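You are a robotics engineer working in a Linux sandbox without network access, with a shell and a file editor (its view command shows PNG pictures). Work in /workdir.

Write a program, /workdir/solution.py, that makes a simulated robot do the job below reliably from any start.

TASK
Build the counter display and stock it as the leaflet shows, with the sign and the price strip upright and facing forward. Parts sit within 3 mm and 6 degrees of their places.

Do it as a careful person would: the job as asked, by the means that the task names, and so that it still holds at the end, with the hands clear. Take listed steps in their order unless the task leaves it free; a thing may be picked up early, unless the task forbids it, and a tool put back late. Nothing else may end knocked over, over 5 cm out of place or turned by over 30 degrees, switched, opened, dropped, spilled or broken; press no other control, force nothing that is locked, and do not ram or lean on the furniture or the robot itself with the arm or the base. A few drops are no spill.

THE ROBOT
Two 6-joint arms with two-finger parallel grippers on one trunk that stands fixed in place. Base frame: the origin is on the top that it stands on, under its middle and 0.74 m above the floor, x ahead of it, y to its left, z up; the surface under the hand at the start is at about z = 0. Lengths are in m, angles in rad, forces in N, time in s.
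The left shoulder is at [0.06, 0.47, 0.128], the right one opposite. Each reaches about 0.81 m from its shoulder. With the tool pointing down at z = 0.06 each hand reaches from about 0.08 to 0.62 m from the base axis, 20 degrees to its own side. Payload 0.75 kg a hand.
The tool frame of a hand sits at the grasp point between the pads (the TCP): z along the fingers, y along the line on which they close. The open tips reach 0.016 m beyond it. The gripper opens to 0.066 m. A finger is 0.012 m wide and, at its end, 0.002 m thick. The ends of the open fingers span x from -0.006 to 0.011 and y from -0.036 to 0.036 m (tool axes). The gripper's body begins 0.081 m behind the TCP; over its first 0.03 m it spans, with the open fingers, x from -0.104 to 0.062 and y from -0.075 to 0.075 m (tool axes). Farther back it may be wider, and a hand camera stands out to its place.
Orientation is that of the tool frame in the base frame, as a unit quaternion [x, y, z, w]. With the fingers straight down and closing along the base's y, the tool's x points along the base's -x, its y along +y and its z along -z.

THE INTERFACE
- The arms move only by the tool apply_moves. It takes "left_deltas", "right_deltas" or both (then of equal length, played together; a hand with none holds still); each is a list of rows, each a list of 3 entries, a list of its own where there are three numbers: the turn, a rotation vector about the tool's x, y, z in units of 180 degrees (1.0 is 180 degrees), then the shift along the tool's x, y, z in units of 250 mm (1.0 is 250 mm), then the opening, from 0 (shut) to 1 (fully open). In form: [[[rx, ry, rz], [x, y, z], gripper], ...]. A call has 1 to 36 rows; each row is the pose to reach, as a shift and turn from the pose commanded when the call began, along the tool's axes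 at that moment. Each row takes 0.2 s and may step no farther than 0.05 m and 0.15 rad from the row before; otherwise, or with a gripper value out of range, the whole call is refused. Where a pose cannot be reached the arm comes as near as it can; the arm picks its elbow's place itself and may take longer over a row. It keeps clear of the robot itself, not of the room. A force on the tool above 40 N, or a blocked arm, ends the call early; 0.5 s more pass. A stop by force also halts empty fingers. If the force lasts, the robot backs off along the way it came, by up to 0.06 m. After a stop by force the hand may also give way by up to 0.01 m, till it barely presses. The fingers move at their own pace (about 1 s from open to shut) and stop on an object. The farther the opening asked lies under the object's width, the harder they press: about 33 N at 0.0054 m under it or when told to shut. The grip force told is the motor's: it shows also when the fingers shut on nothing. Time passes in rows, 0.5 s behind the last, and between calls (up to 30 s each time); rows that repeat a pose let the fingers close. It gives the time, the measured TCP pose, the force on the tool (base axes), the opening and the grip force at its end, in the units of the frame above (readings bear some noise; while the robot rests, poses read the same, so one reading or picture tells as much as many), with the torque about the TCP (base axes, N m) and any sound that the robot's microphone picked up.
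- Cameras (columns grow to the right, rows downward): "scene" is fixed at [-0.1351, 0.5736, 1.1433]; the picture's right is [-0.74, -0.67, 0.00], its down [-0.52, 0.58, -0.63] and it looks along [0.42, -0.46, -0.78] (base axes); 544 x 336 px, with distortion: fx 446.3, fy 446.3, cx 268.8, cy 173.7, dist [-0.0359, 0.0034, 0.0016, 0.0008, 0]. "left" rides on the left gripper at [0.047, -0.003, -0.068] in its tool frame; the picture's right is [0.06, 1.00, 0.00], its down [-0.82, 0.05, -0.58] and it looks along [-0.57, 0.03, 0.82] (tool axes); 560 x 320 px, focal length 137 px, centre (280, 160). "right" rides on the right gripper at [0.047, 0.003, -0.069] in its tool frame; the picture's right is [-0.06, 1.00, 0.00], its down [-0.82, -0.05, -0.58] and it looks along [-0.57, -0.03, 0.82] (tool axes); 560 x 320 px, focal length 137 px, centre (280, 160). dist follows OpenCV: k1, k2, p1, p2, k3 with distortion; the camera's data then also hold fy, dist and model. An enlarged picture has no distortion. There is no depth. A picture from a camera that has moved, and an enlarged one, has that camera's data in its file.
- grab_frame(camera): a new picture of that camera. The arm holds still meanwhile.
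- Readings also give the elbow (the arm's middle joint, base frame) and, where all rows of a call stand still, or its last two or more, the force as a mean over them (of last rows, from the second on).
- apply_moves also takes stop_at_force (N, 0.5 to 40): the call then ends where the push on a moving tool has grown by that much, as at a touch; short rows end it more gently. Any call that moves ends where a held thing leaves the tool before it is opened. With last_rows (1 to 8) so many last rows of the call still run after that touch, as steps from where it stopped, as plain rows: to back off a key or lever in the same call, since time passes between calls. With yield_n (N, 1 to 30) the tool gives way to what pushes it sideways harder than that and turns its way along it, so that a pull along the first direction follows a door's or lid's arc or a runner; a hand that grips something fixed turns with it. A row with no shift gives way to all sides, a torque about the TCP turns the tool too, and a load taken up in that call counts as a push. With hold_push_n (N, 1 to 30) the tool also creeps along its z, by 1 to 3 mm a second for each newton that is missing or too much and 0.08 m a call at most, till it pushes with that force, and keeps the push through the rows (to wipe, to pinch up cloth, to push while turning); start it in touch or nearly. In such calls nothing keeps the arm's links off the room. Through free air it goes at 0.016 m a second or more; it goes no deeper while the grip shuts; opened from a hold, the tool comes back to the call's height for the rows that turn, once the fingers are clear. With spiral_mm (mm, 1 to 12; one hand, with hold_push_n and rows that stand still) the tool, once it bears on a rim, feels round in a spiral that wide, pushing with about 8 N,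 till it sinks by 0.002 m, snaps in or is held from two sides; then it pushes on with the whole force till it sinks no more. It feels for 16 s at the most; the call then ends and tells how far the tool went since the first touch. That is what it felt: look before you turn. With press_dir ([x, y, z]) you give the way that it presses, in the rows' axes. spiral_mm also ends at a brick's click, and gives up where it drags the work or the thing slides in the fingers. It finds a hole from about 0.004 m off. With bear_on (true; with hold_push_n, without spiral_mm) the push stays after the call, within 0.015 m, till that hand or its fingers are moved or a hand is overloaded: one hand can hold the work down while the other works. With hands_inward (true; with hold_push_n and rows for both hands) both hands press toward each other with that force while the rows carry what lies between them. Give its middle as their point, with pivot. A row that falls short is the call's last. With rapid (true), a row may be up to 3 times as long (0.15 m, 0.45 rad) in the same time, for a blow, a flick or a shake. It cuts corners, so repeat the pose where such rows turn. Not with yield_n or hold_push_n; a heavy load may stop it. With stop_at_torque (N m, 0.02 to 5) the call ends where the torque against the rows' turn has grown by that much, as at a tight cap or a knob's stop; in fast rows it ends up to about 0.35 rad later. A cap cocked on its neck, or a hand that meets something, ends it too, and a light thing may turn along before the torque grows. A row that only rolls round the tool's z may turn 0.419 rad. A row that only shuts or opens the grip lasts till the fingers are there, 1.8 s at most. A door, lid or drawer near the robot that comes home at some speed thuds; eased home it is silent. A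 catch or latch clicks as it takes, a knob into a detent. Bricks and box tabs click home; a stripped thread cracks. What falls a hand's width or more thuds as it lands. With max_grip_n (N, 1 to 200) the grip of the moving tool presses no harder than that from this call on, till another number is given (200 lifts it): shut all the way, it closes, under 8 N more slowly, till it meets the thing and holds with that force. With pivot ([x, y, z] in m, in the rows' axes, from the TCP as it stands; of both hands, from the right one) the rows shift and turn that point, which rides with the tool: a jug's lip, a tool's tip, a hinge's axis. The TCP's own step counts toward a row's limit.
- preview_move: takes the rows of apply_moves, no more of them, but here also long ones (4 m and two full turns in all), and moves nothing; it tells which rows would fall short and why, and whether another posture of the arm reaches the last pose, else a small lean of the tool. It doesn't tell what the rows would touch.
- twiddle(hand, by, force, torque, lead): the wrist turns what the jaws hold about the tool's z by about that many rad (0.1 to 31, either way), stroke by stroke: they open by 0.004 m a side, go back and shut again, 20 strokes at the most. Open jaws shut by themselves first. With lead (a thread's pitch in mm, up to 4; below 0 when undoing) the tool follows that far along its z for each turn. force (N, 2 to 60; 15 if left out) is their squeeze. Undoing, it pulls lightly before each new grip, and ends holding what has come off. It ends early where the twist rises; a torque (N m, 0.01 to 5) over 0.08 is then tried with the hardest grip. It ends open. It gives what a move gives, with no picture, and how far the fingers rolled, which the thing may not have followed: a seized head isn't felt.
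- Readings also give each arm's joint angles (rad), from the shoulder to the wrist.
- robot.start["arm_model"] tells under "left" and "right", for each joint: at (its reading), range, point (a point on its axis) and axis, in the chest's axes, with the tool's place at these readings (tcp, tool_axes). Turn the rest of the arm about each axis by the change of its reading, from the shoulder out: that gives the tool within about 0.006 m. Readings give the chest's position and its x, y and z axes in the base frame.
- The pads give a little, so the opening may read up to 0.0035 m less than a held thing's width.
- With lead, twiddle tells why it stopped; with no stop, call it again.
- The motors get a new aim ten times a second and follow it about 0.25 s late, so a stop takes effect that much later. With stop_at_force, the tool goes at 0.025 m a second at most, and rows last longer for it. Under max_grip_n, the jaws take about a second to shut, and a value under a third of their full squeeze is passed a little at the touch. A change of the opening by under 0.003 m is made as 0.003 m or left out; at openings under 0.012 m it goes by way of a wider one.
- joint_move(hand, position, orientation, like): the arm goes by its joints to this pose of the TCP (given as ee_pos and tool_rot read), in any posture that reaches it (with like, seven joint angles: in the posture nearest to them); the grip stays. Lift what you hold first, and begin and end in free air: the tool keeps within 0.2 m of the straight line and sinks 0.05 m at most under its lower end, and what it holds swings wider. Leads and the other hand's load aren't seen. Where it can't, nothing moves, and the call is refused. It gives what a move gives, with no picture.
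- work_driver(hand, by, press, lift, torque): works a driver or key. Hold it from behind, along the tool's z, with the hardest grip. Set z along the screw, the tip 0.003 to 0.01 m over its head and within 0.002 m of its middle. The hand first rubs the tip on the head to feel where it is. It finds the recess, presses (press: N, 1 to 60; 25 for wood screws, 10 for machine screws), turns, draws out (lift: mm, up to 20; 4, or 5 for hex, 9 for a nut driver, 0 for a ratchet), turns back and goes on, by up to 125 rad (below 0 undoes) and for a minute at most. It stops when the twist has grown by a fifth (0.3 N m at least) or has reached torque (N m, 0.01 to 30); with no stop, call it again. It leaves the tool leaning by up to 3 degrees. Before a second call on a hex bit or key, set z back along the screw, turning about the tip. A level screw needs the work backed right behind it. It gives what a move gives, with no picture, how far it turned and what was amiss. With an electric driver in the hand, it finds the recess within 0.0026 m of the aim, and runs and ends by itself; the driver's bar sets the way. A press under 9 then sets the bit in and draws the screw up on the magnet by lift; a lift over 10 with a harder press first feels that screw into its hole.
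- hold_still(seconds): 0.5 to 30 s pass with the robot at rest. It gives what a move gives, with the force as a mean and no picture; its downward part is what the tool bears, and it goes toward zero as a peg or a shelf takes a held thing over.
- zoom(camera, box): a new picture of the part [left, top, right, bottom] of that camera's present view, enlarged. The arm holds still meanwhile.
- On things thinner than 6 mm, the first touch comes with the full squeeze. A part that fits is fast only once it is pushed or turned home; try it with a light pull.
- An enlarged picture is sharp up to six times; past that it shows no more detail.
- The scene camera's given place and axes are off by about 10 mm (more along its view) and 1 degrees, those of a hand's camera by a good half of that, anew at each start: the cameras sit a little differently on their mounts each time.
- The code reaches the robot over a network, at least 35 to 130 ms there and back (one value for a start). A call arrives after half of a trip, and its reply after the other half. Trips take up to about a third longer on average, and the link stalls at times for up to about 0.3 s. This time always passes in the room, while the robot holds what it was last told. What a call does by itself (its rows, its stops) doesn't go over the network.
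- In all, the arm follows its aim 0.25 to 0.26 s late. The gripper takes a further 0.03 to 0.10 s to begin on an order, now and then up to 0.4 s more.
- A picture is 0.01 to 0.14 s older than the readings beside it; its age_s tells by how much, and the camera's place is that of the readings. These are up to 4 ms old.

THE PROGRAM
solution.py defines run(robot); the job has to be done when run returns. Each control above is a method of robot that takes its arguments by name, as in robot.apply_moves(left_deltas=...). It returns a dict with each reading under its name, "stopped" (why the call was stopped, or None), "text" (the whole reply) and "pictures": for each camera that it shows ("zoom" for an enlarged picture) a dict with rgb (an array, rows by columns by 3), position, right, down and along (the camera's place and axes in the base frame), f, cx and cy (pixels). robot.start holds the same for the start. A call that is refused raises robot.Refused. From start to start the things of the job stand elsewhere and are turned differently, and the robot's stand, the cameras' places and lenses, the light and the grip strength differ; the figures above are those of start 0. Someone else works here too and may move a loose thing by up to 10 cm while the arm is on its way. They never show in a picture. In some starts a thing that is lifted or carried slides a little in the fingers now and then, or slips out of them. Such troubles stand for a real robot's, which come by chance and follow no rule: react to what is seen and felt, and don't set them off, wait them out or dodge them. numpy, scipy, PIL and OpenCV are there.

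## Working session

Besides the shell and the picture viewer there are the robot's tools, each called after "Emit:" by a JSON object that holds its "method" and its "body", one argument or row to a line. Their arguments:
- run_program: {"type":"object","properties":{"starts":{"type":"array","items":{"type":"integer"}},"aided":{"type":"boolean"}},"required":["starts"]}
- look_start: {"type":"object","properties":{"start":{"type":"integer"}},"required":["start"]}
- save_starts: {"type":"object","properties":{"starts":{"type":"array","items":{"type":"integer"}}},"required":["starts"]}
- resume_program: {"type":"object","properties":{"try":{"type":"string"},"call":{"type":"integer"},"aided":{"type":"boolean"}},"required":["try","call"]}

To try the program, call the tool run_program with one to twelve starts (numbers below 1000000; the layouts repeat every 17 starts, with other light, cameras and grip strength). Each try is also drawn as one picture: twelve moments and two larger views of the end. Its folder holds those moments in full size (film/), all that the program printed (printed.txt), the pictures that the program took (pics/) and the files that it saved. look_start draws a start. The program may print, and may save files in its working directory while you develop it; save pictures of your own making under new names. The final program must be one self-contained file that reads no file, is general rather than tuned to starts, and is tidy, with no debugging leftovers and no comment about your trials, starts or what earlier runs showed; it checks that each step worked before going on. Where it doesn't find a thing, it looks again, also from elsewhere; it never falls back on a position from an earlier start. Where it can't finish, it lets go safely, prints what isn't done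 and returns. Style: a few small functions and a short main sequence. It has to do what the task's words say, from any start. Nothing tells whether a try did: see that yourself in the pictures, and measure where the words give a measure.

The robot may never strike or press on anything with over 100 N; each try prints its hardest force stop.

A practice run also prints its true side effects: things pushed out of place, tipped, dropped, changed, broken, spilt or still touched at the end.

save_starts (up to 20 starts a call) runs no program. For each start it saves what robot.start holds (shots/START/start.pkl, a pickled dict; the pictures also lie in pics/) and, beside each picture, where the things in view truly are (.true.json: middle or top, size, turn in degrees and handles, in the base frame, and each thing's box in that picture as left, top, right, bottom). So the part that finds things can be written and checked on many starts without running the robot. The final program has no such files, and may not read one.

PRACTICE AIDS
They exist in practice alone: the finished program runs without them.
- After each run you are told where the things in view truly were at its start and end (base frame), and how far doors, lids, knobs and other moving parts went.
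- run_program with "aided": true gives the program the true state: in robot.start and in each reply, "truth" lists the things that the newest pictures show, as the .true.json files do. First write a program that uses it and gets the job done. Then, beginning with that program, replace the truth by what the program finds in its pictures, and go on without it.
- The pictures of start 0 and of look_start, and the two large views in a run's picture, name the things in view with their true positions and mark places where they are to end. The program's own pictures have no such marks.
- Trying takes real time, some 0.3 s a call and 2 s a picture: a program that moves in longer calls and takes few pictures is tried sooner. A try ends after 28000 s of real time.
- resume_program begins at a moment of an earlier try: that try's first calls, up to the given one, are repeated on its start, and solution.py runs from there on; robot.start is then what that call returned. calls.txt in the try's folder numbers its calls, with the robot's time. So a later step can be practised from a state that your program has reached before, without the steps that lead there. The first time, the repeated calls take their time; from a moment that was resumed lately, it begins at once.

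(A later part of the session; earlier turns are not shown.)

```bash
        if 'rack' not in self.fixtures:
            self.fixtures['rack'] = Body(self.plinth.T @ pose((0, 0.285, 0)), RACK)
        T, score = search(LEAFLET, yaws(range(-10, 11, 2)), views)[0]
        if score > 0.2:
            self.fixtures['leaflet'] = self.fixtures['leaflet end'] = Body(T, LEAFLET)
E
python3 - <<'E'
p='/workdir/src/3_vision.py'; s=open(p).read()
s=s.replace('''    def outline(self, body, bodies):''','''    def shows(self, points, bodies):
        """Which of the points neither the robot nor the bodies hide."""
        _, depth, shown = self.project(points)
        nearest = cast(bodies, self.camera.T, apply(inv(self.camera.T), points) / depth[:, None])[0]
        return shown & (nearest > depth - 3 * MM) & ~hidden(self.camera.T[:3, 3], points, self.balls)

    def outline(self, body, bodies):''')
s=s.replace("self.size, self.maps = np.array(self.rgb.shape[1::-1]), {}","self.maps = {}").replace("self.size - 3","FRAME - 3")
s=s.replace("""

def soft(x):""","""FRAME = np.array([560, 320])


def soft(x):""")
open(p,'w').write(s)
p='/workdir/src/4_arm.py'; s=open(p).read()
s=s.replace("self.sightings, self.opening, self.in_step = [], OPEN, False","self.sightings, self.opening, self.in_step, self.base = [], OPEN, False, Body(None)")
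s=s.replace("self.base, self.eye = twist(errors[6:12]),","self.base.local, self.eye = twist(errors[6:12]),")
s=s.replace("self.base @ self.forward","self.base.T @ self.forward").replace("inv(self.base) @","inv(self.base.T) @").replace("apply(self.base, ","apply(self.base.T, ")
s=s[:s.index("    def calibrate(self):")]+'''    def rise(self, height):
        path = list(itertools.takewhile(allowed, self.line(self.T, raised(self.T, height), 0.01)))
        if path:
            self.follow(path)

    def calibrate(self, camera, covariance):
        """Adds a sighting of the camera's pose, and fits the joints' offsets, the arm's base and the camera's mount
        to all of them but one that is far off."""
        def misses(errors):
            self.set_errors(errors)
            seen = [weight @ untwist(inv(self.tool(q) @ self.eye) @ T) for q, T, weight in self.sightings]
            return np.concatenate([errors / ERRORS, *seen])

        weight = np.linalg.cholesky(inv(covariance + np.diag(spread(0.4, 0.12) ** 2))).T
        self.sightings.append((self.q, camera, weight))
        solution = least_squares(misses, self.errors, x_scale=ERRORS, loss='soft_l1', f_scale=2)
        off = norm(misses(solution.x)[18:].reshape(-1, 6), axis=1)
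        print('  off', off.round(1))  #dev
        if len(off) > 5 and off.max() > 12:
            del self.sightings[off.argmax()]
'''
s=s.replace("""

def finger_balls():""","""ERRORS = np.r_[np.full(6, 0.03), spread(np.array([40, 40, 6]), np.array([0.6, 0.6, 4])), spread(np.array([7, 7, 12]), 0.6)]


def finger_balls():""")
s=s.replace("""        self.set_errors(np.zeros(18))""","""        self.set_errors(np.zeros(18))""")
open(p,'w').write(s)
E
cat > src/7_job.py <<'E'


# ---------------------------------------------------------------- handling the parts

CLEAR, HOVER, GAPE = 0.05, 8 * MM, 16 * MM
SLIDE = spread(np.array([6, 0.3, 6]), np.array([0.5, 10, 0.5]))


def station(arm, T, rise, opening, obstacles):
    """What it costs to bring the tool straight down to a pose; infinite where that can't be done."""
    postures = []
    for height in np.linspace(rise, 0, 4):
        postures.append(arm.joints(raised(T, height)))
        if not allowed(postures[-1]) or np.abs(postures[-1] - postures[0]).max() > 1:
            return np.inf
    gap = min(obstacles.gap(arm.balls(q, opening)) for q in postures)
    return np.inf if gap < -1.5 * MM else max(map(strain, postures)) + 2 * max(0, 1 - gap / 0.008) ** 2


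def best_turn(arm, thing, T, grasp, opening, obstacles):
    """The cost of the grasp with the thing at that pose, and which of the thing's alike turns is best for it."""
    rise = max(CLEAR, thing.depth + 0.025)
    costs = [station(arm, T @ turn @ grasp, rise, opening, obstacles) for turn in thing.alike]
    return min(costs), thing.alike[np.argmin(costs)]


def heights(thing, seat):
    """How far each point of the thing's foot is above where it belongs."""
    foot = thing.shape.points[thing.shape.points[:, 2] < 0.1 * MM]
    return (apply(thing.T, foot) - apply(seat, foot))[:, 2]


def sits(thing, seat):
    """Whether the thing is within the tolerances of that pose."""
    shift = norm(apply(thing.T, thing.shape.centre) - apply(seat, thing.shape.centre))
    return shift < 2.7 * MM and min(norm(untwist(inv(seat @ turn) @ thing.T)[3:5 if thing.round else 6])
                                    for turn in thing.alike) < 5 * DEG


class Builder(Surveyor):
    """Takes the parts to their seats."""

    def seat_of(self, thing):
        """Where the thing's seat now is, going by what bears it."""
        shifts = [np.zeros(3)] * (not thing.supports)
        for support in thing.supports:
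            points, rim = support.shape.points, thing.seat[:3, 3] + [0, 0, thing.depth]
            touch = np.clip(apply(inv(support.seat), rim), points.min(0), points.max(0))
            shifts.append(apply(support.T, touch) - apply(self.plinth.T @ support.seat, touch))
        return pose(np.mean(shifts, 0) * [1, 1, 0]) @ self.plinth.T @ thing.seat

    def plan(self, thing, start, end):
        """The cheapest way to move the thing between two poses with one grasp: its cost, the arm, the grasp, and
        the turn of the thing to which the grasp applies."""
        plans, itself = [(np.inf,)], Obstacles([Body(raised(np.eye(4), 1), thing.shape)])
        for arm in self.arms:
            obstacles = self.obstacles(arm, alone=True, without=thing)
            for grasp in thing.grasps:
                if itself.gap(hand_balls(raised(grasp.T, 1), 0)[-len(GRIPPER):]) > -3 * MM:
                    leave, _ = best_turn(arm, thing, raised(end, thing.drop), grasp.T, grasp.width + 4 * MM, obstacles)
                    if leave < np.inf:
                        take, turn = best_turn(arm, thing, start, grasp.T, grasp.width + GAPE, obstacles)
                        plans.append((grasp.cost + take + leave, arm, grasp, turn))
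        return min(plans, key=lambda plan: plan[0])

    def stopovers(self, thing):
        """Places where the thing can stand for a while: a side's free slot, or clear spots of the table."""
        if thing.shape is SIDE:
            yield from (self.seat_of(side) for side in self.things[:2] if side is not thing and side.parent is None)
        elif len(thing.alike) > 1:
            obstacles = self.obstacles(self.arms[0], alone=True, without=thing)
            for _ in range(400):
                T = self.plinth.T @ pose((*RANDOM.uniform((-0.25, -0.3), (0.2, 0.15)), 0)) @ RANDOM.choice(thing.rests[0])
                if obstacles.gaps(apply(T, thing.shape.points[::5])).min() > 0.03:
                    yield T

    def next_leg(self, thing):
        """The plan for the thing's next move, and where that ends if not at its seat."""
        direct = self.plan(thing, thing.T, self.seat_of(thing))
        legs = [(direct[0], direct, None)]
        for count, T in enumerate(itertools.islice(self.stopovers(thing), 40)):
            if min(leg[0] for leg in legs) < 3.5 + 0.2 * count:
                break
            first = self.plan(thing, thing.T, T)
            if first[0] < np.inf:
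                legs.append((1 + first[0] + self.plan(thing, T, self.seat_of(thing))[0], first, T))
        cost, plan, stop = min(legs, key=lambda leg: leg[0])
        if cost == np.inf:
            raise Trouble(f'neither arm can take the {thing.name} to its place')
        print('==', thing.name, plan[1].name, round(cost, 2), 'direct', round(direct[0], 2), 'tilt', round(np.degrees(np.arcsin(-plan[2].T[2, 0]))), (apply(plan[2].T, PINCH) / MM).round(), None if stop is None else stop[:3, 3].round(3))  #dev
        return *plan[1:], stop

    def pick(self, arm, thing, grasp):
        """Comes down on the thing in steps, looking before each, and lifts it."""
        self.park(self.other(arm))
        self.travel(arm, raised(thing.T @ grasp.T, CLEAR))
        arm.jaws(grasp.width + GAPE)
        for height, reaches in ((0.022, (10, 6, 3, 1.5, 1)), (0, (3, 1.5, 1))):
            before, view = thing.T, self.look(arm, thing.points(5))
            share, _ = fit([view], {thing: ON_TABLE}, [thing], self.bodies(), reaches)
            print('pick look', round(share[thing], 2), dev_gap(before, thing.T))  #dev
            dev_show(self, [view], [thing], 'pick')  #dev
            if share[thing] < 0.35:
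                thing.put(before, thing.parent)
                raise Trouble(f'the {thing.name} is not where it was')
            arm.go(raised(thing.T @ grasp.T, height), 0.012)
        arm.settle(thing.T @ grasp.T)
        arm.jaws(0)
        print('grip', arm.width, dev_gap(thing.T @ grasp.T, arm.T))  #dev
        if abs(arm.width + 1.2 * MM - grasp.width) > 2 * MM:
            raise Trouble(f'the fingers did not close on the {thing.name}')
        off = untwist(inv(thing.T @ grasp.T) @ arm.T) * [1, 0, 1, 0, 1, 0]
        thing.home, thing.grip = thing.T, grasp.width
        thing.put(arm.T @ inv(grasp.T @ twist(off)), arm)
        arm.go(raised(arm.T, thing.depth + 0.025), 0.01)
        self.fit_held(thing, [self.look(arm, thing.points(5))])

    def watch(self, holder, thing):
        """Brings the free arm's camera to where it sees the held thing's foot broadside, and from another side than
        the holder's camera."""
        arm, foot, choices = self.other(holder), thing.T[:3, 3], []
        low = RANDOM.permutation(thing.points()[thing.shape.points[:, 2] < 0.03])[:40]
        length = np.linalg.svd(low - low.mean(0))[2][0] * (not thing.round)
        own = foot - (holder.T @ holder.eye)[:3, 3]
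        for T, view in self.viewpoints(arm, [foot], (0.18, 0.33), (25, 80), 1500):
            way = foot - view.camera.T[:3, 3]
            angles = norm(np.cross(way, own)) / norm(way) / norm(own) * (1 - 0.9 * (way @ length / norm(way)) ** 2)
            shown = [view.shows(points, self.bodies()).mean() for points in (low, self.plinth.points(20))]
            choices.append((shown[0] * shown[1] ** 0.5 * angles / norm(way) ** 0.3, T))
        self.visit(arm, choices)

    def fit_held(self, thing, views, around={}):
        """Finds how the thing sits in the fingers, along with the bodies and cameras around it; tries further turns
        between the fingers if the first fit is poor."""
        arm = thing.parent
        pinch = Body(arm.T @ pose(PINCH))
        thing.put(thing.T, pinch)
        start, sought, results = (pinch.local, thing.local), [body for body in around if body.shape], []
        before = {b: b.local for b in sought}  #dev
        for turn in (0, 7, -7, 15, -15, 25, -25):
            pinch.local, thing.local = start[0] @ pose(turn=ry(turn * DEG)), start[1]
            share, _ = fit(views, around | {pinch: SLIDE, thing: LOOSE}, [thing, *sought], self.bodies(),
                           (9, 6, 4, 2.5, 1.5, 1))
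            results.append((share, thing.T))
            print('  held', turn, dev_gap(start[0] @ start[1], thing.T), *[f"{getattr(b, 'name', 'plinth')} {share[b]:.2f} {dev_gap(before[b], b.local) if b is self.plinth else ''}" for b in share])  #dev
            around, sought = {}, []
            if share[thing] > 0.6:
                break
        share, T = max(results, key=lambda result: result[0][thing])
        thing.put(T, arm)
        dev_show(self, views, list(results[0][0]))  #dev
        if share[thing] < 0.25 or results[0][0].get(self.plinth, 1) < 0.25:
            raise Trouble(f'the {thing.name} or the plinth is not where it should be')

    def inspect(self, thing, arms):
        """Pictures of the thing and the display, and the cameras and bodies whose poses they are to settle."""
        views, foot = [], thing.points()[thing.shape.points[:, 2] < 0.04]
        for arm in arms:
            views.append(self.look(arm, np.vstack([self.plinth.points(5), thing.points(5)])))
            if thing.shape.radius < 0.1:
                views.append(self.look(arm, np.vstack([foot, foot - [0, 0, HOVER + 5 * MM]]), views[-1].camera))
        built = {t: LOOSE for t in self.things if t.done and not t.round}
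        return views, {view.camera: CAMERA for view in views} | {self.plinth: ON_TABLE / 4} | built

    def peck(self, arm, thing, seat, rim, wide):
        """Tries the opening lightly, a little to one side or the other, till the thing sinks in."""
        for _ in range(3):
            aside = pose(np.r_[RANDOM.normal(0, wide, 2), 0]) @ seat
            arm.go(raised(aside, rim + 3 * MM) @ inv(thing.local), 0.005)
            above = dev_gap(raised(seat, rim), thing.T)  #dev
            arm.go(raised(aside, rim - 4 * MM) @ inv(thing.local), 0.003, free=False)
            print('peck', above, dev_gap(raised(seat, rim), thing.T))  #dev
            if heights(thing, seat).mean() < rim - 2 * MM:
                return True
        return False

    def insert(self, arm, thing, seat):
        """Works the thing down into its place, with both cameras telling how far it has got."""
        pushed = False
        for attempt in range(10):
            self.fit_held(thing, *self.inspect(thing, self.arms))
            height = heights(thing, seat()).max()
            print('heights', (heights(thing, seat()).min() / MM).round(1), (height / MM).round(1), dev_gap(seat(), thing.T))  #dev
            if height < thing.drop + 2 * MM:
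                return
            rim = min(height, thing.depth) if pushed else thing.depth
            pushed = height < rim - 2 * MM or self.peck(arm, thing, seat(), rim, min(attempt, 4) * 0.12 * MM)
            if pushed:
                arm.go(raised(seat(), thing.drop - 1 * MM) @ inv(thing.local), 0.004, free=False)
        raise Trouble(f'the {thing.name} does not go in')

    def place(self, thing, spot):
        """Sets the held thing down at the pose that `spot` gives, lets go, and sees where it has come to rest."""
        arm = thing.parent
        cost, turn = best_turn(arm, thing, raised(spot(), thing.drop), inv(thing.local), thing.grip,
                               self.obstacles(arm, alone=True))
        if cost == np.inf:
            raise Trouble(f'the {thing.name} can not be set down as it is held')
        front = pose(self.plinth.T[:3, 0] * -thing.ahead)
        self.park(self.other(arm))
        self.travel(arm, front @ front @ raised(spot() @ turn, thing.depth + 0.025) @ inv(thing.local))
        self.fit_held(thing, [self.look(arm, thing.points(5))])
        arm.go(front @ raised(spot() @ turn, thing.depth + HOVER) @ inv(thing.local), 0.008)
        self.watch(arm, thing)
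        self.insert(arm, thing, lambda: spot() @ turn)
        arm.jaws(thing.grip + 5 * MM)
        thing.put(spot(), self.plinth)
        arm.rise(CLEAR)
        arm.jaws(OPEN)
        views, around = self.inspect(thing, self.arms)
        share, _ = fit(views, around | {thing: 2 * LOOSE}, [thing, *[body for body in around if body.shape]],
                       self.bodies(), (8, 5, 3, 1.5, 1))
        print('left', round(share[thing], 2), dev_gap(spot(), thing.T))  #dev
        dev_show(self, views, list(share))  #dev
        if share[thing] < 0.3:
            raise Trouble(f'the {thing.name} did not stay where it was put')

    def install(self, thing):
        """Brings the thing to its seat, by way of another place where one grasp will not do."""
        for _ in range(4):
            if not thing.found:
                raise Trouble(f'the {thing.name} has not been found')
            if thing.parent in self.arms:
                stop = None if thing.troubles % 2 else thing.home
            else:
                arm, grasp, turn, stop = self.next_leg(thing)
                thing.put(thing.T @ turn, thing.parent)
                self.pick(arm, thing, grasp)
            self.place(thing, lambda: self.seat_of(thing) if stop is None else stop)
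            thing.done = sits(thing, self.seat_of(thing))
            if thing.done:
                return
        raise Trouble(f'the {thing.name} does not come to sit right')

    def back_off(self):
        """After trouble: notes what has left the fingers, and raises the hands clear."""
        reply = self.robot.hold_still(seconds=1)
        for arm in self.arms:
            arm.read(reply)
            for thing in self.held_by(arm):
                if arm.width < (thing.grip - 1.2 * MM) / 2:
                    thing.put(None)
                    thing.found = False
            if not self.held_by(arm):
                arm.jaws(arm.width + 8 * MM)
            if arm.T[2, 3] < 0.23:
                arm.rise(0.06)
            if not self.held_by(arm):
                arm.jaws(OPEN)

    def to_do(self):
        """The parts that are still to be tried, one in a hand first."""
        things = [t for t in self.things if not t.done and t.troubles < 5 and all(s.done for s in t.supports)]
        return sorted(things, key=lambda thing: thing.parent not in self.arms)

    def build(self):
        while self.to_do():
            thing = self.to_do()[0]
            try:
                self.install(thing)
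            except Trouble:
                thing.troubles += 1
                raise

    def finish(self):
        """Puts back what a hand still holds, and takes the hands away."""
        for arm in self.arms:
            for thing in self.held_by(arm):
                attempt(self.place, thing, lambda: thing.home)
        for arm in self.arms:
            attempt(self.park, arm)


def attempt(step, *arguments):
    """Runs a step; tells whether it worked, and prints why if not."""
    try:
        step(*arguments)
        return True
    except Trouble as trouble:
        print('Trouble:', trouble)
        return False


def run(robot):
    job = Builder(robot)
    if any(attempt(job.get_ready) for _ in range(3)):
        for _ in range(20):
            if attempt(job.survey) and attempt(job.build):
                break
            attempt(job.back_off)
            dev_trouble(job)  #dev
        job.finish()
    for thing in job.things:
        if not thing.done:
            print(f'Not done: the {thing.name} is not in its place.')
E
cat > src/dev.py <<'E'


import pickle, builtins, time, traceback
np.set_printoptions(precision=3, suppress=True, linewidth=200)
DEV = dict(shots=0, t0=time.time(), log=None)
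def print(*a, **k):
    if DEV['log']: builtins.print('%4d' % (time.time() - DEV['t0']), *a, **k, file=DEV['log'], flush=True)
    if not DEV['log'] or str(a[0]).startswith(('Not', 'Trouble', 'CRASH')): builtins.print(*a, **k)
def dev_gap(A, B):
    x = untwist(inv(A) @ B)
    return '[%.1f %.1f %.1f | %.1f %.1f %.1f]' % (*(x[:3] / MM), *(x[3:] / DEG))
def dev_draw(cell, view, sought, reach=1):
    im = cv2.resize(np.ascontiguousarray(view.rgb[..., ::-1]), None, fx=2, fy=2, interpolation=cv2.INTER_CUBIC)
    for body in sought:
        index, uv, *_ = view.outline(body, cell.bodies())
        for u in uv: cv2.circle(im, (int(2 * u[0]), int(2 * u[1])), 2, (0, 0, 255), -1)
        points, pixels, normal, count = view.edges(body, cell.bodies(), reach * MM)
        for u in pixels: cv2.circle(im, (int(2 * u[0]), int(2 * u[1])), 1, (0, 255, 0) , -1)
    return im
def dev_views(views):
    return [dict(png=cv2.imencode('.png', v.rgb)[1], f=v.f, c=v.centre, T=v.camera.T, cam=id(v.camera), white=v.white, balls=v.balls) for v in views]
def dev_show(cell, views, sought, tag='fit', **more):
    every = (cell.plinth, *cell.things)
    pickle.dump(dict(views=dev_views(views), poses=[b.T if b.local is not None else None for b in every], sought=[every.index(b) for b in sought],
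                     done=[t.done for t in cell.things], fixtures={k: b.T for k, b in cell.fixtures.items()}, **more), open('%03d%s.pkl' % (DEV['shots'], tag), 'wb'))
    print('      #%03d%s' % (DEV['shots'], tag)); DEV['shots'] += 1
def dev_survey(cell, views):
    dev_show(cell, views, [], 'survey', truth=cell.robot.start.get('truth'), base=[a.base.T for a in cell.arms], errors=[a.errors for a in cell.arms])
def dev_located(cell, views):
    for t in cell.things:
        if not t.done: print('  at', t.name, (apply(inv(cell.plinth.T) @ t.T, t.shape.centre).round(3), 'up %.2f' % t.T[2, 2]) if t.found else 'NOT FOUND')
    print('  leaflet', (inv(cell.plinth.T) @ cell.fixtures['leaflet'].T)[:2, 3].round(3))
def dev_trouble(cell):
    r = cell.robot.grab_frame(camera='scene')
    for t in r.get('truth', ()): print('   truth', t['name'], t['centre'], t['yaw'], t['tilt'], t['foot_top_z'])
def dev_truth(cell, truth):
    names = {'right side': 'stepped side', 'left side': 'stepped side', 'white board': 'white step board', 'green board': 'green step board', 'price strip': 'yellow price strip', 'sign': 'blue header sign', 'spray': 'sealed spray'}
    pool = sorted(truth, key=lambda t: t['centre'][0] if t['name'] == 'stepped side' else 0.3 * t['centre'][0] - t['centre'][1])
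    P = [t for t in pool if t['name'] == 'display plinth'][0]
    W = cell.plinth.T @ inv(pose((*P['centre'][:2], 0), rz((P['yaw'] + 90) * DEG)))
    out = {}
    for thing in cell.things:
        name = names.get(thing.name, thing.name.replace(' jar', ' balm jar'))
        t = next((t for t in pool if t['name'] == name), None)
        if t is None: continue
        pool.remove(t)
        T = pose((*t['centre'][:2], round(t['foot_top_z'][0], 3) if t['foot_top_z'][0] < 0.002 else 0.004), rz((t['yaw'] + 90) * DEG))
        if 'side' in name: T = T @ pose((0.004, 0, 0))
        out[thing] = W @ T
    return out
dev_run = run
def run(robot):
    DEV['log'] = open('log.txt', 'w')
    try: dev_run(robot)
    except Exception: print('CRASH', traceback.format_exc()[-900:])
    finally: pickle.dump(DEV.get('moves'), open('dev.pkl', 'wb'))
E
python3 build.py; cat > tmp/s6.py <<'E'
exec(open('off.py').read())
def dif(T,X,thing):
    d=untwist(inv(X)@T); a=d[5]/DEG
    a=0 if getattr(thing,'round',0) else (a+90)%180-90 if 'board' in thing.name else a
    return '%.0f,%.0f,%.0f'%(*((T-X)[:2,3]/MM),a)
_p=builtins.print
def print(*a,**k):
    if a[0]=='   seek': _p(a[1][:7],a[2],end='; ')
for n in (0,2,3,5,7,8,9,11):
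    c0,views=load_survey('runs/015_start%d/survey.pkl'%n); t0=time.time()
    c=Surveyor.__new__(Surveyor); c.plinth,c.things,c.arms,c.fixtures=c0.plinth,c0.things,[],{}
    tr=dev_truth(c,c0.truth); _p('START',n)
    c.locate(views); _p()
    _p(*[dif(t.T,tr[t],t) if t.found else t.name+' NOTFOUND' for t in tr],sep=' | ')
    L=[t for t in c0.truth if t['name']=='display leaflet'][0]
    _p(dev_gap(c0.W@pose((*L['centre'][:2],0),rz((L['yaw']+90)*DEG))@pose((-0.0965,0,0)),c.fixtures['leaflet'].T),'%.0fs'%(time.time()-t0))
E
python3 - < tmp/s6.py
```

```text
1255 lines
START 0
right s 0.67; left si 0.67; white b 0.67; green b 0.88; price s 0.38; price s 0.38; price s 0.38; price s 0.38; sign 0.53; sign 0.53; sign 0.53; sign 0.53; spray 0.54; spray 0.54; spray 0.54; spray 0.54; spray 0.51; spray 0.51; spray 0.51; spray 0.51; spray 0.5; spray 0.5; spray 0.5; spray 0.5; spray 0.5; spray 0.5; spray 0.5; spray 0.5; red jar 0.59; red jar 0.59; red jar 0.59; orange  0.44; orange  0.44; orange  0.44; teal ja 0.71; purple  0.83; 
0,1,-0 | 1,1,0 | -0,-0,0 | 1,-1,0 | -2,1,1 | 1,2,-0 | 1,0,0 | 328,59,0 | -68,-435,0 | 29,-130,0 | -1,-0,0 | 1,-0,0 | 0,-0,0
[7.1 6.2 0.0 | 0.0 0.0 -2.0] 26s
START 2
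right s 0.56; right s 0.64; left si 0.58; left si 0.58; white b 0.45; white b 0.45; green b 0.83; price s 0.32; price s 0.32; price s 0.32; sign 0.53; sign 0.53; sign 0.53; spray 0.39; spray 0.46; spray 0.46; spray 0.46; spray 0.39; spray 0.39; spray 0.39; spray 0.39; spray 0.31; spray 0.36; spray 0.36; spray 0.36; spray 0.31; spray 0.31; spray 0.31; spray 0.31; red jar 0.65; orange  0.57; orange  0.57; orange  0.57; teal ja 0.75; purple  0.87; 
0,1,-0 | 1,1,-0 | -1,-0,-0 | -1,0,-1 | price strip NOTFOUND | 1,1,-0 | -2,1,0 | 1,0,0 | 1,-0,0 | spray NOTFOUND | -3,-0,0 | -1,-2,0 | -2,0,0 | -0,-1,0
[-1.5 -3.1 0.0 | 0.0 0.0 -2.0] 30s
START 3
right s 0.65; left si 0.73; white b 0.48; white b 0.48; green b 0.76; price s 0.48; price s 0.48; price s 0.48; price s 0.48; sign 0.35; sign 0.35; sign 0.35; sign 0.35; spray 0.4; spray 0.42; spray 0.42; spray 0.42; spray 0.4; spray 0.41; spray 0.41; spray 0.41; spray 0.4; spray 0.4; spray 0.4; spray 0.4; spray 0.4; spray 0.4; spray 0.4; spray 0.4; red jar 0.77; orange  0.72; teal ja 0.54; teal ja 0.54; teal ja 0.54; purple  0.63; 
-0,-0,0 | 0,-0,-0 | -1,-1,-0 | 0,-1,0 | -1,-0,0 | 4,2,-1 | 0,0,0 | 0,-1,0 | 0,-1,0 | 1,-2,0 | 0,-0,0 | -0,-0,0 | 0,-1,0 | 1,-2,0
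[-2.2 -2.2 0.0 | 0.0 0.0 -1.0] 30s
START 5
right s 0.68; left si 0.69; white b 0.63; green b 0.92; price s 0.2; price s 0.2; price s 0.2; price s 0.2; sign 0.58; sign 0.58; sign 0.58; sign 0.58; spray 0.49; spray 0.49; spray 0.49; spray 0.49; spray 0.44; spray 0.44; spray 0.44; spray 0.44; spray 0.47; spray 0.47; spray 0.47; spray 0.47; spray 0.48; spray 0.48; spray 0.48; spray 0.48; red jar 0.5; red jar 0.5; red jar 0.5; orange  0.67; teal ja 0.85; purple  0.78; 
0,1,-0 | 1,1,-0 | 0,-1,0 | 0,-1,0 | price strip NOTFOUND | 1,1,-0 | -0,0,0 | 1,-1,0 | 2,-0,0 | 1,-2,0 | 0,-1,0 | 1,-1,0 | 0,-1,0 | 0,-1,0
[-1.4 1.0 0.0 | 0.0 0.0 -1.0] 27s
START 7
right s 0.68; left si 0.69; white b 0.65; green b 0.7; price s 0.44; price s 0.44; price s 0.44; price s 0.44; sign 0.54; sign 0.54; sign 0.54; sign 0.54; spray 0.53; spray 0.53; spray 0.53; spray 0.53; spray 0.43; spray 0.5; spray 0.5; spray 0.5; spray 0.43; spray 0.46; spray 0.46; spray 0.46; spray 0.43; spray 0.43; spray 0.43; spray 0.43; red jar 0.65; orange  0.72; teal ja 0.62; purple  0.78; 
-0,0,0 | -0,0,0 | 1,-1,0 | 1,-1,0 | -1,-0,0 | -0,0,0 | -0,-2,0 | 1,-0,0 | 1,-2,0 | -0,0,0 | 0,-0,0 | 1,0,0 | 1,-1,0 | 1,-1,0
[1.8 -1.1 0.0 | 0.0 0.0 -2.0] 26s
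START 8
right s 0.68; left si 0.75; white b 0.55; white b 0.55; green b 0.76; price s 0.49; price s 0.49; price s 0.49; price s 0.49; sign 0.54; sign 0.54; sign 0.54; sign 0.54; spray 0.5; spray 0.53; spray 0.53; spray 0.53; spray 0.5; spray 0.5; spray 0.5; spray 0.5; spray 0.5; spray 0.53; spray 0.53; spray 0.53; spray 0.5; spray 0.5; spray 0.5; spray 0.5; red jar 0.68; orange  0.75; teal ja 0.68; purple  0.88; 
1,1,0 | 1,1,0 | 0,-0,0 | 1,-0,-0 | 1,1,-0 | 1,1,-0 | 2,1,0 | 2,1,0 | 1,-1,0 | 1,-3,0 | 0,-2,0 | 1,0,0 | 1,-2,0 | 0,0,0
[0.9 -1.4 0.0 | 0.0 0.0 -2.0] 26s
START 9
right s 0.63; left si 0.6; white b 0.58; white b 0.58; green b 0.77; price s 0.57; price s 0.57; price s 0.57; price s 0.57; sign 0.34; sign 0.34; sign 0.34; sign 0.34; spray 0.41; spray 0.45; spray 0.45; spray 0.45; spray 0.41; spray 0.54; spray 0.54; spray 0.54; spray 0.41; spray 0.41; spray 0.41; spray 0.41; spray 0.31; spray 0.31; spray 0.31; spray 0.31; red jar 0.65; orange  0.77; teal ja 0.73; purple  0.94; 
1,1,-0 | 1,0,0 | -1,0,0 | -1,-0,0 | -1,0,0 | sign NOTFOUND | -1,0,0 | 1,-1,0 | 239,-85,0 | spray NOTFOUND | -1,-1,0 | -0,-0,0 | -0,-0,0 | -0,-1,0
[5.4 1.0 0.0 | 0.0 0.0 -3.0] 25s
START 11
right s 0.6; left si 0.47; left si 0.47; white b 0.43; white b 0.43; green b 0.71; price s 0.62; sign 0.13; sign 0.37; sign 0.37; sign 0.37; spray 0.43; spray 0.53; spray 0.53; spray 0.53; spray 0.44; spray 0.44; spray 0.44; spray 0.44; spray 0.27; spray 0.38; spray 0.38; spray 0.38; spray 0.34; spray 0.34; spray 0.34; spray 0.34; red jar 0.57; red jar 0.57; red jar 0.57; red jar 0.57; orange  0.56; orange  0.56; orange  0.56; teal ja 0.68; purple  0.62; 
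2,2,0 | 2,2,0 | 1,1,0 | 2,1,0 | 2,1,0 | 2,3,-0 | -29,-69,0 | -78,-316,0 | 59,-37,0 | spray NOTFOUND | 2,1,0 | 1,1,0 | 3,0,0 | 1,0,0
[-1.4 -2.0 0.0 | 0.0 0.0 -1.0] 32s
```

```bash
cd /workdir && ls && wc -l src/*.py && cat src/1_geometry.py src/2_shapes.py
```

```text
an1.py
an2.py
an3.py
build.py
core.py
dev.pkl
dry.py
exp.py
fake.py
lib0.py
mont.py
off.py
old
pics
rect.py
runs
shots
showlog.py
solution.py
src
start0
survey.pkl
tmp
vis.py
vis2.py
   64 src/1_geometry.py
  100 src/2_shapes.py
  204 src/3_vision.py
  189 src/4_arm.py
   71 src/5_things.py
  276 src/6_cell.py
  295 src/7_job.py
   56 src/dev.py
   16 src/exp1.py
   12 src/exp2.py
   19 src/exp_pole.py
 1302 total
"""Builds and stocks the counter display with two arms."""
import itertools
from collections import namedtuple

import cv2
import numpy as np
from numpy.linalg import inv, norm
from scipy.optimize import least_squares
from scipy.spatial import ConvexHull
from scipy.spatial.distance import cdist
from scipy.spatial.transform import Rotation

MM, DEG = 1e-3, np.pi / 180
RANDOM = np.random.default_rng(0)


class Trouble(Exception):
    """A step did not work."""


# ---------------------------------------------------------------- poses (4 x 4 matrices)

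def pose(place=(0, 0, 0), turn=np.eye(3)):
    T = np.eye(4)
    T[:3, :3], T[:3, 3] = turn, place
    return T


def apply(T, points):
    return np.asarray(points, float) @ T[:3, :3].T + T[:3, 3]


def twist(x):
    return pose(x[:3], cv2.Rodrigues(np.array(x[3:], float))[0])


def untwist(T):
    return np.r_[T[:3, 3], Rotation.from_matrix(T[:3, :3]).as_rotvec()]


def rx(a):
    return np.array([[1, 0, 0], [0, np.cos(a), -np.sin(a)], [0, np.sin(a), np.cos(a)]])


def ry(a):
    return np.array([[np.cos(a), 0, np.sin(a)], [0, 1, 0], [-np.sin(a), 0, np.cos(a)]])


def rz(a):
    return np.array([[np.cos(a), -np.sin(a), 0], [np.sin(a), np.cos(a), 0], [0, 0, 1]])


def lean(azimuth, tilt, roll=0):
    """Tool axes whose fingers point `tilt` degrees off straight down, toward `azimuth`."""
    return rz(azimuth * DEG) @ ry(np.pi - tilt * DEG) @ rz(roll * DEG)


def raised(T, height):
    return pose((0, 0, height)) @ T


def spread(shift, turn):
    """Standard deviations of a pose, from mm and degrees."""
    return np.r_[np.ones(3) * shift * MM, np.ones(3) * turn * DEG]


# ---------------------------------------------------------------- shapes of the things (mm)

def box(x0, x1, y0, y1, z0, z1, colour=None, hollow=False):
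    ring = [(x0, y0), (x1, y0), (x1, y1), (x0, y1)]
    return [(*p, z0) for p in ring], [(*p, z1) for p in ring], colour, hollow


def drum(r0, r1, z0, z1, colour=None, hollow=False, y=0):
    angles = np.arange(28) * np.pi / 14
    low, high = ([(r * np.cos(a), y + r * np.sin(a), z) for a in angles] for r, z in ((r0, z0), (r1, z1)))
    return low, high, colour, hollow


class Shape:
    """Convex parts of one colour each, points with tangents along their edges, and probes just inside (1) and
    outside (-1) of those. The origin is the middle of the foot."""

    def __init__(self, *parts, pitch=4):
        self.parts, self.probes, points, tangents = [], [], [], []
        for low, high, colour, hollow in parts:
            low, high = np.array(low) * MM, np.array(high) * MM
            planes = np.unique(ConvexHull(np.vstack([low, high])).equations.round(6), axis=0)
            self.parts.append((planes, colour, hollow))
            edges = [(high, np.roll(high, 1, 0))] + [(low, high), (low, np.roll(low, 1, 0))] * (not hollow)
            first = len(points)
            for a, b in itertools.chain(*(zip(*ends) for ends in edges)):
                count = max(1, round(norm(b - a) / (pitch * MM)))
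                points += [a + (b - a) * (k + 0.5) / count for k in range(count)]
                tangents += [(b - a) / norm(b - a)] * count
            if colour not in (None, 'bottle') and not hollow and high[0, 2] - low[0, 2] > 5 * MM:
                for point in RANDOM.permutation(points[first:])[:40]:
                    outward = planes[np.abs(planes @ [*point, 1]) < 1e-5, :3].sum(0)
                    self.probes += [(point - 2 * MM * outward, colour, 1), (point + 5 * MM * outward, colour, -1)]
        self.points, self.tangents = np.array(points), np.array(tangents)
        self.centre = (self.points.min(0) + self.points.max(0)) / 2
        self.radius = norm(self.points - self.centre, axis=1).max() + 3 * MM


WELLS = (75, 25, -25, -75)


def board_shape(colour, well):
    return Shape(box(-24, 24, -121, 121, 0, 14, colour),
                 *[box(-11, 11, y - 3.6, y + 3.6, 1, 14.05, colour, True) for y in (-105, 105)],
                 *[drum(well, well, 5, 14.05, colour, True, y) for y in WELLS])


def jar_shape(colour):
    return Shape(drum(17, 18, 0, 3.7, 'white'), drum(18, 18, 3.7, 20.7, colour), drum(18, 18, 20.7, 22.4, 'white'),
                 drum(18, 18, 22.4, 33.7, colour), pitch=2.5)


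def leaflet_shape():
    """A board that leans back from its front edge, known by four of its drawings."""
    foot, top = ([(x, -210, z), (193, -210, z), (193, 210, z), (x, 210, z)] for x, z in ((0, 0), (153, 265)))
    shape = Shape((foot, top, None, False), pitch=50)
    for colour, y, z, half in (('green', -152, 65, 38), ('blue', -60, 85, 22), ('blue', -157, 192, 24),
                               ('brown', 150, 165, 32)):
        for k, up in itertools.product(np.linspace(-1, 1, 5), (0, 0, -22, 22)):
            point = np.array([6 + 0.577 * (z + up), y + half * k * (1.4 if up else 1), z + up])
            shape.probes.append((point * MM, colour, -1 if up else 1))
    return shape


PLINTH = Shape(box(-76, 76, -125, 125, 0, 20, 'brown'), box(-66.55, -61.45, -91, 91, 6, 20.05, 'brown', True),
               *[box(-30.6, 60.6, y - 3.6, y + 3.6, 6, 20.05, 'brown', True) for y in (-105, 105)])
SIDE = Shape(*[box(x0, x1, -3, 3, z0, z1, 'wood') for x0, x1, z0, z1 in (
    (-45, 45, 0, 20), (-65, 57, 14, 36), (-50, -30, 30, 49), (-15, 57, 30, 76), (0, 20, 70, 89),
    (36, 57, 70, 104), (36, 43.5, 100, 144), (48.5, 57, 100, 144))], pitch=3)
SIGN = Shape(box(-2, 2, -115, 115, 0, 85, 'blue'))
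STRIP = Shape(box(-2, 2, -90, 90, 0, 36, 'yellow'), pitch=3)
SPRAY = Shape(drum(12.5, 15, 0, 2.7, 'bottle'), drum(15, 15, 2.7, 15.5, 'bottle'), drum(15, 15, 15.5, 24.5, 'blue'),
              drum(15, 15, 24.5, 35, 'bottle'), drum(15, 8, 35, 43), drum(10.1, 10.1, 43.5, 56.5, 'lime'),
              drum(8.2, 8.2, 56.5, 78, 'lime'), pitch=2.5)
LEAFLET = leaflet_shape()
RACK = Shape(box(-110, 160, -135, 135, 0, 18), pitch=50)
POLE = Shape(drum(65, 65, 0, 70), drum(45, 45, 0, 900), pitch=1000)
ARM_BASE = Shape(drum(108, 108, 0, 25), pitch=1000)
NEIGHBOURS = Shape(box(-80, 500, 550, 900, 0, 150), box(-200, 500, -1000, -630, 0, 150), pitch=2000)
UNSEEN = Shape(box(-700, 700, -900, 900, 0, 85), box(-85, 135, 160, 410, 0, 155), pitch=2000)


class Body:
    """Something with a pose, which may ride on another body or in a hand."""

    def __init__(self, T, shape=None, parent=None):
        self.shape = shape
        self.put(T, parent)

    @property
    def T(self):
        return self.local if self.parent is None else self.parent.T @ self.local

    def put(self, T, parent=None):
        self.parent, self.local = parent, T if parent is None else inv(parent.T) @ T

    def points(self, step=1):
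        return apply(self.T, self.shape.points[::step])
```

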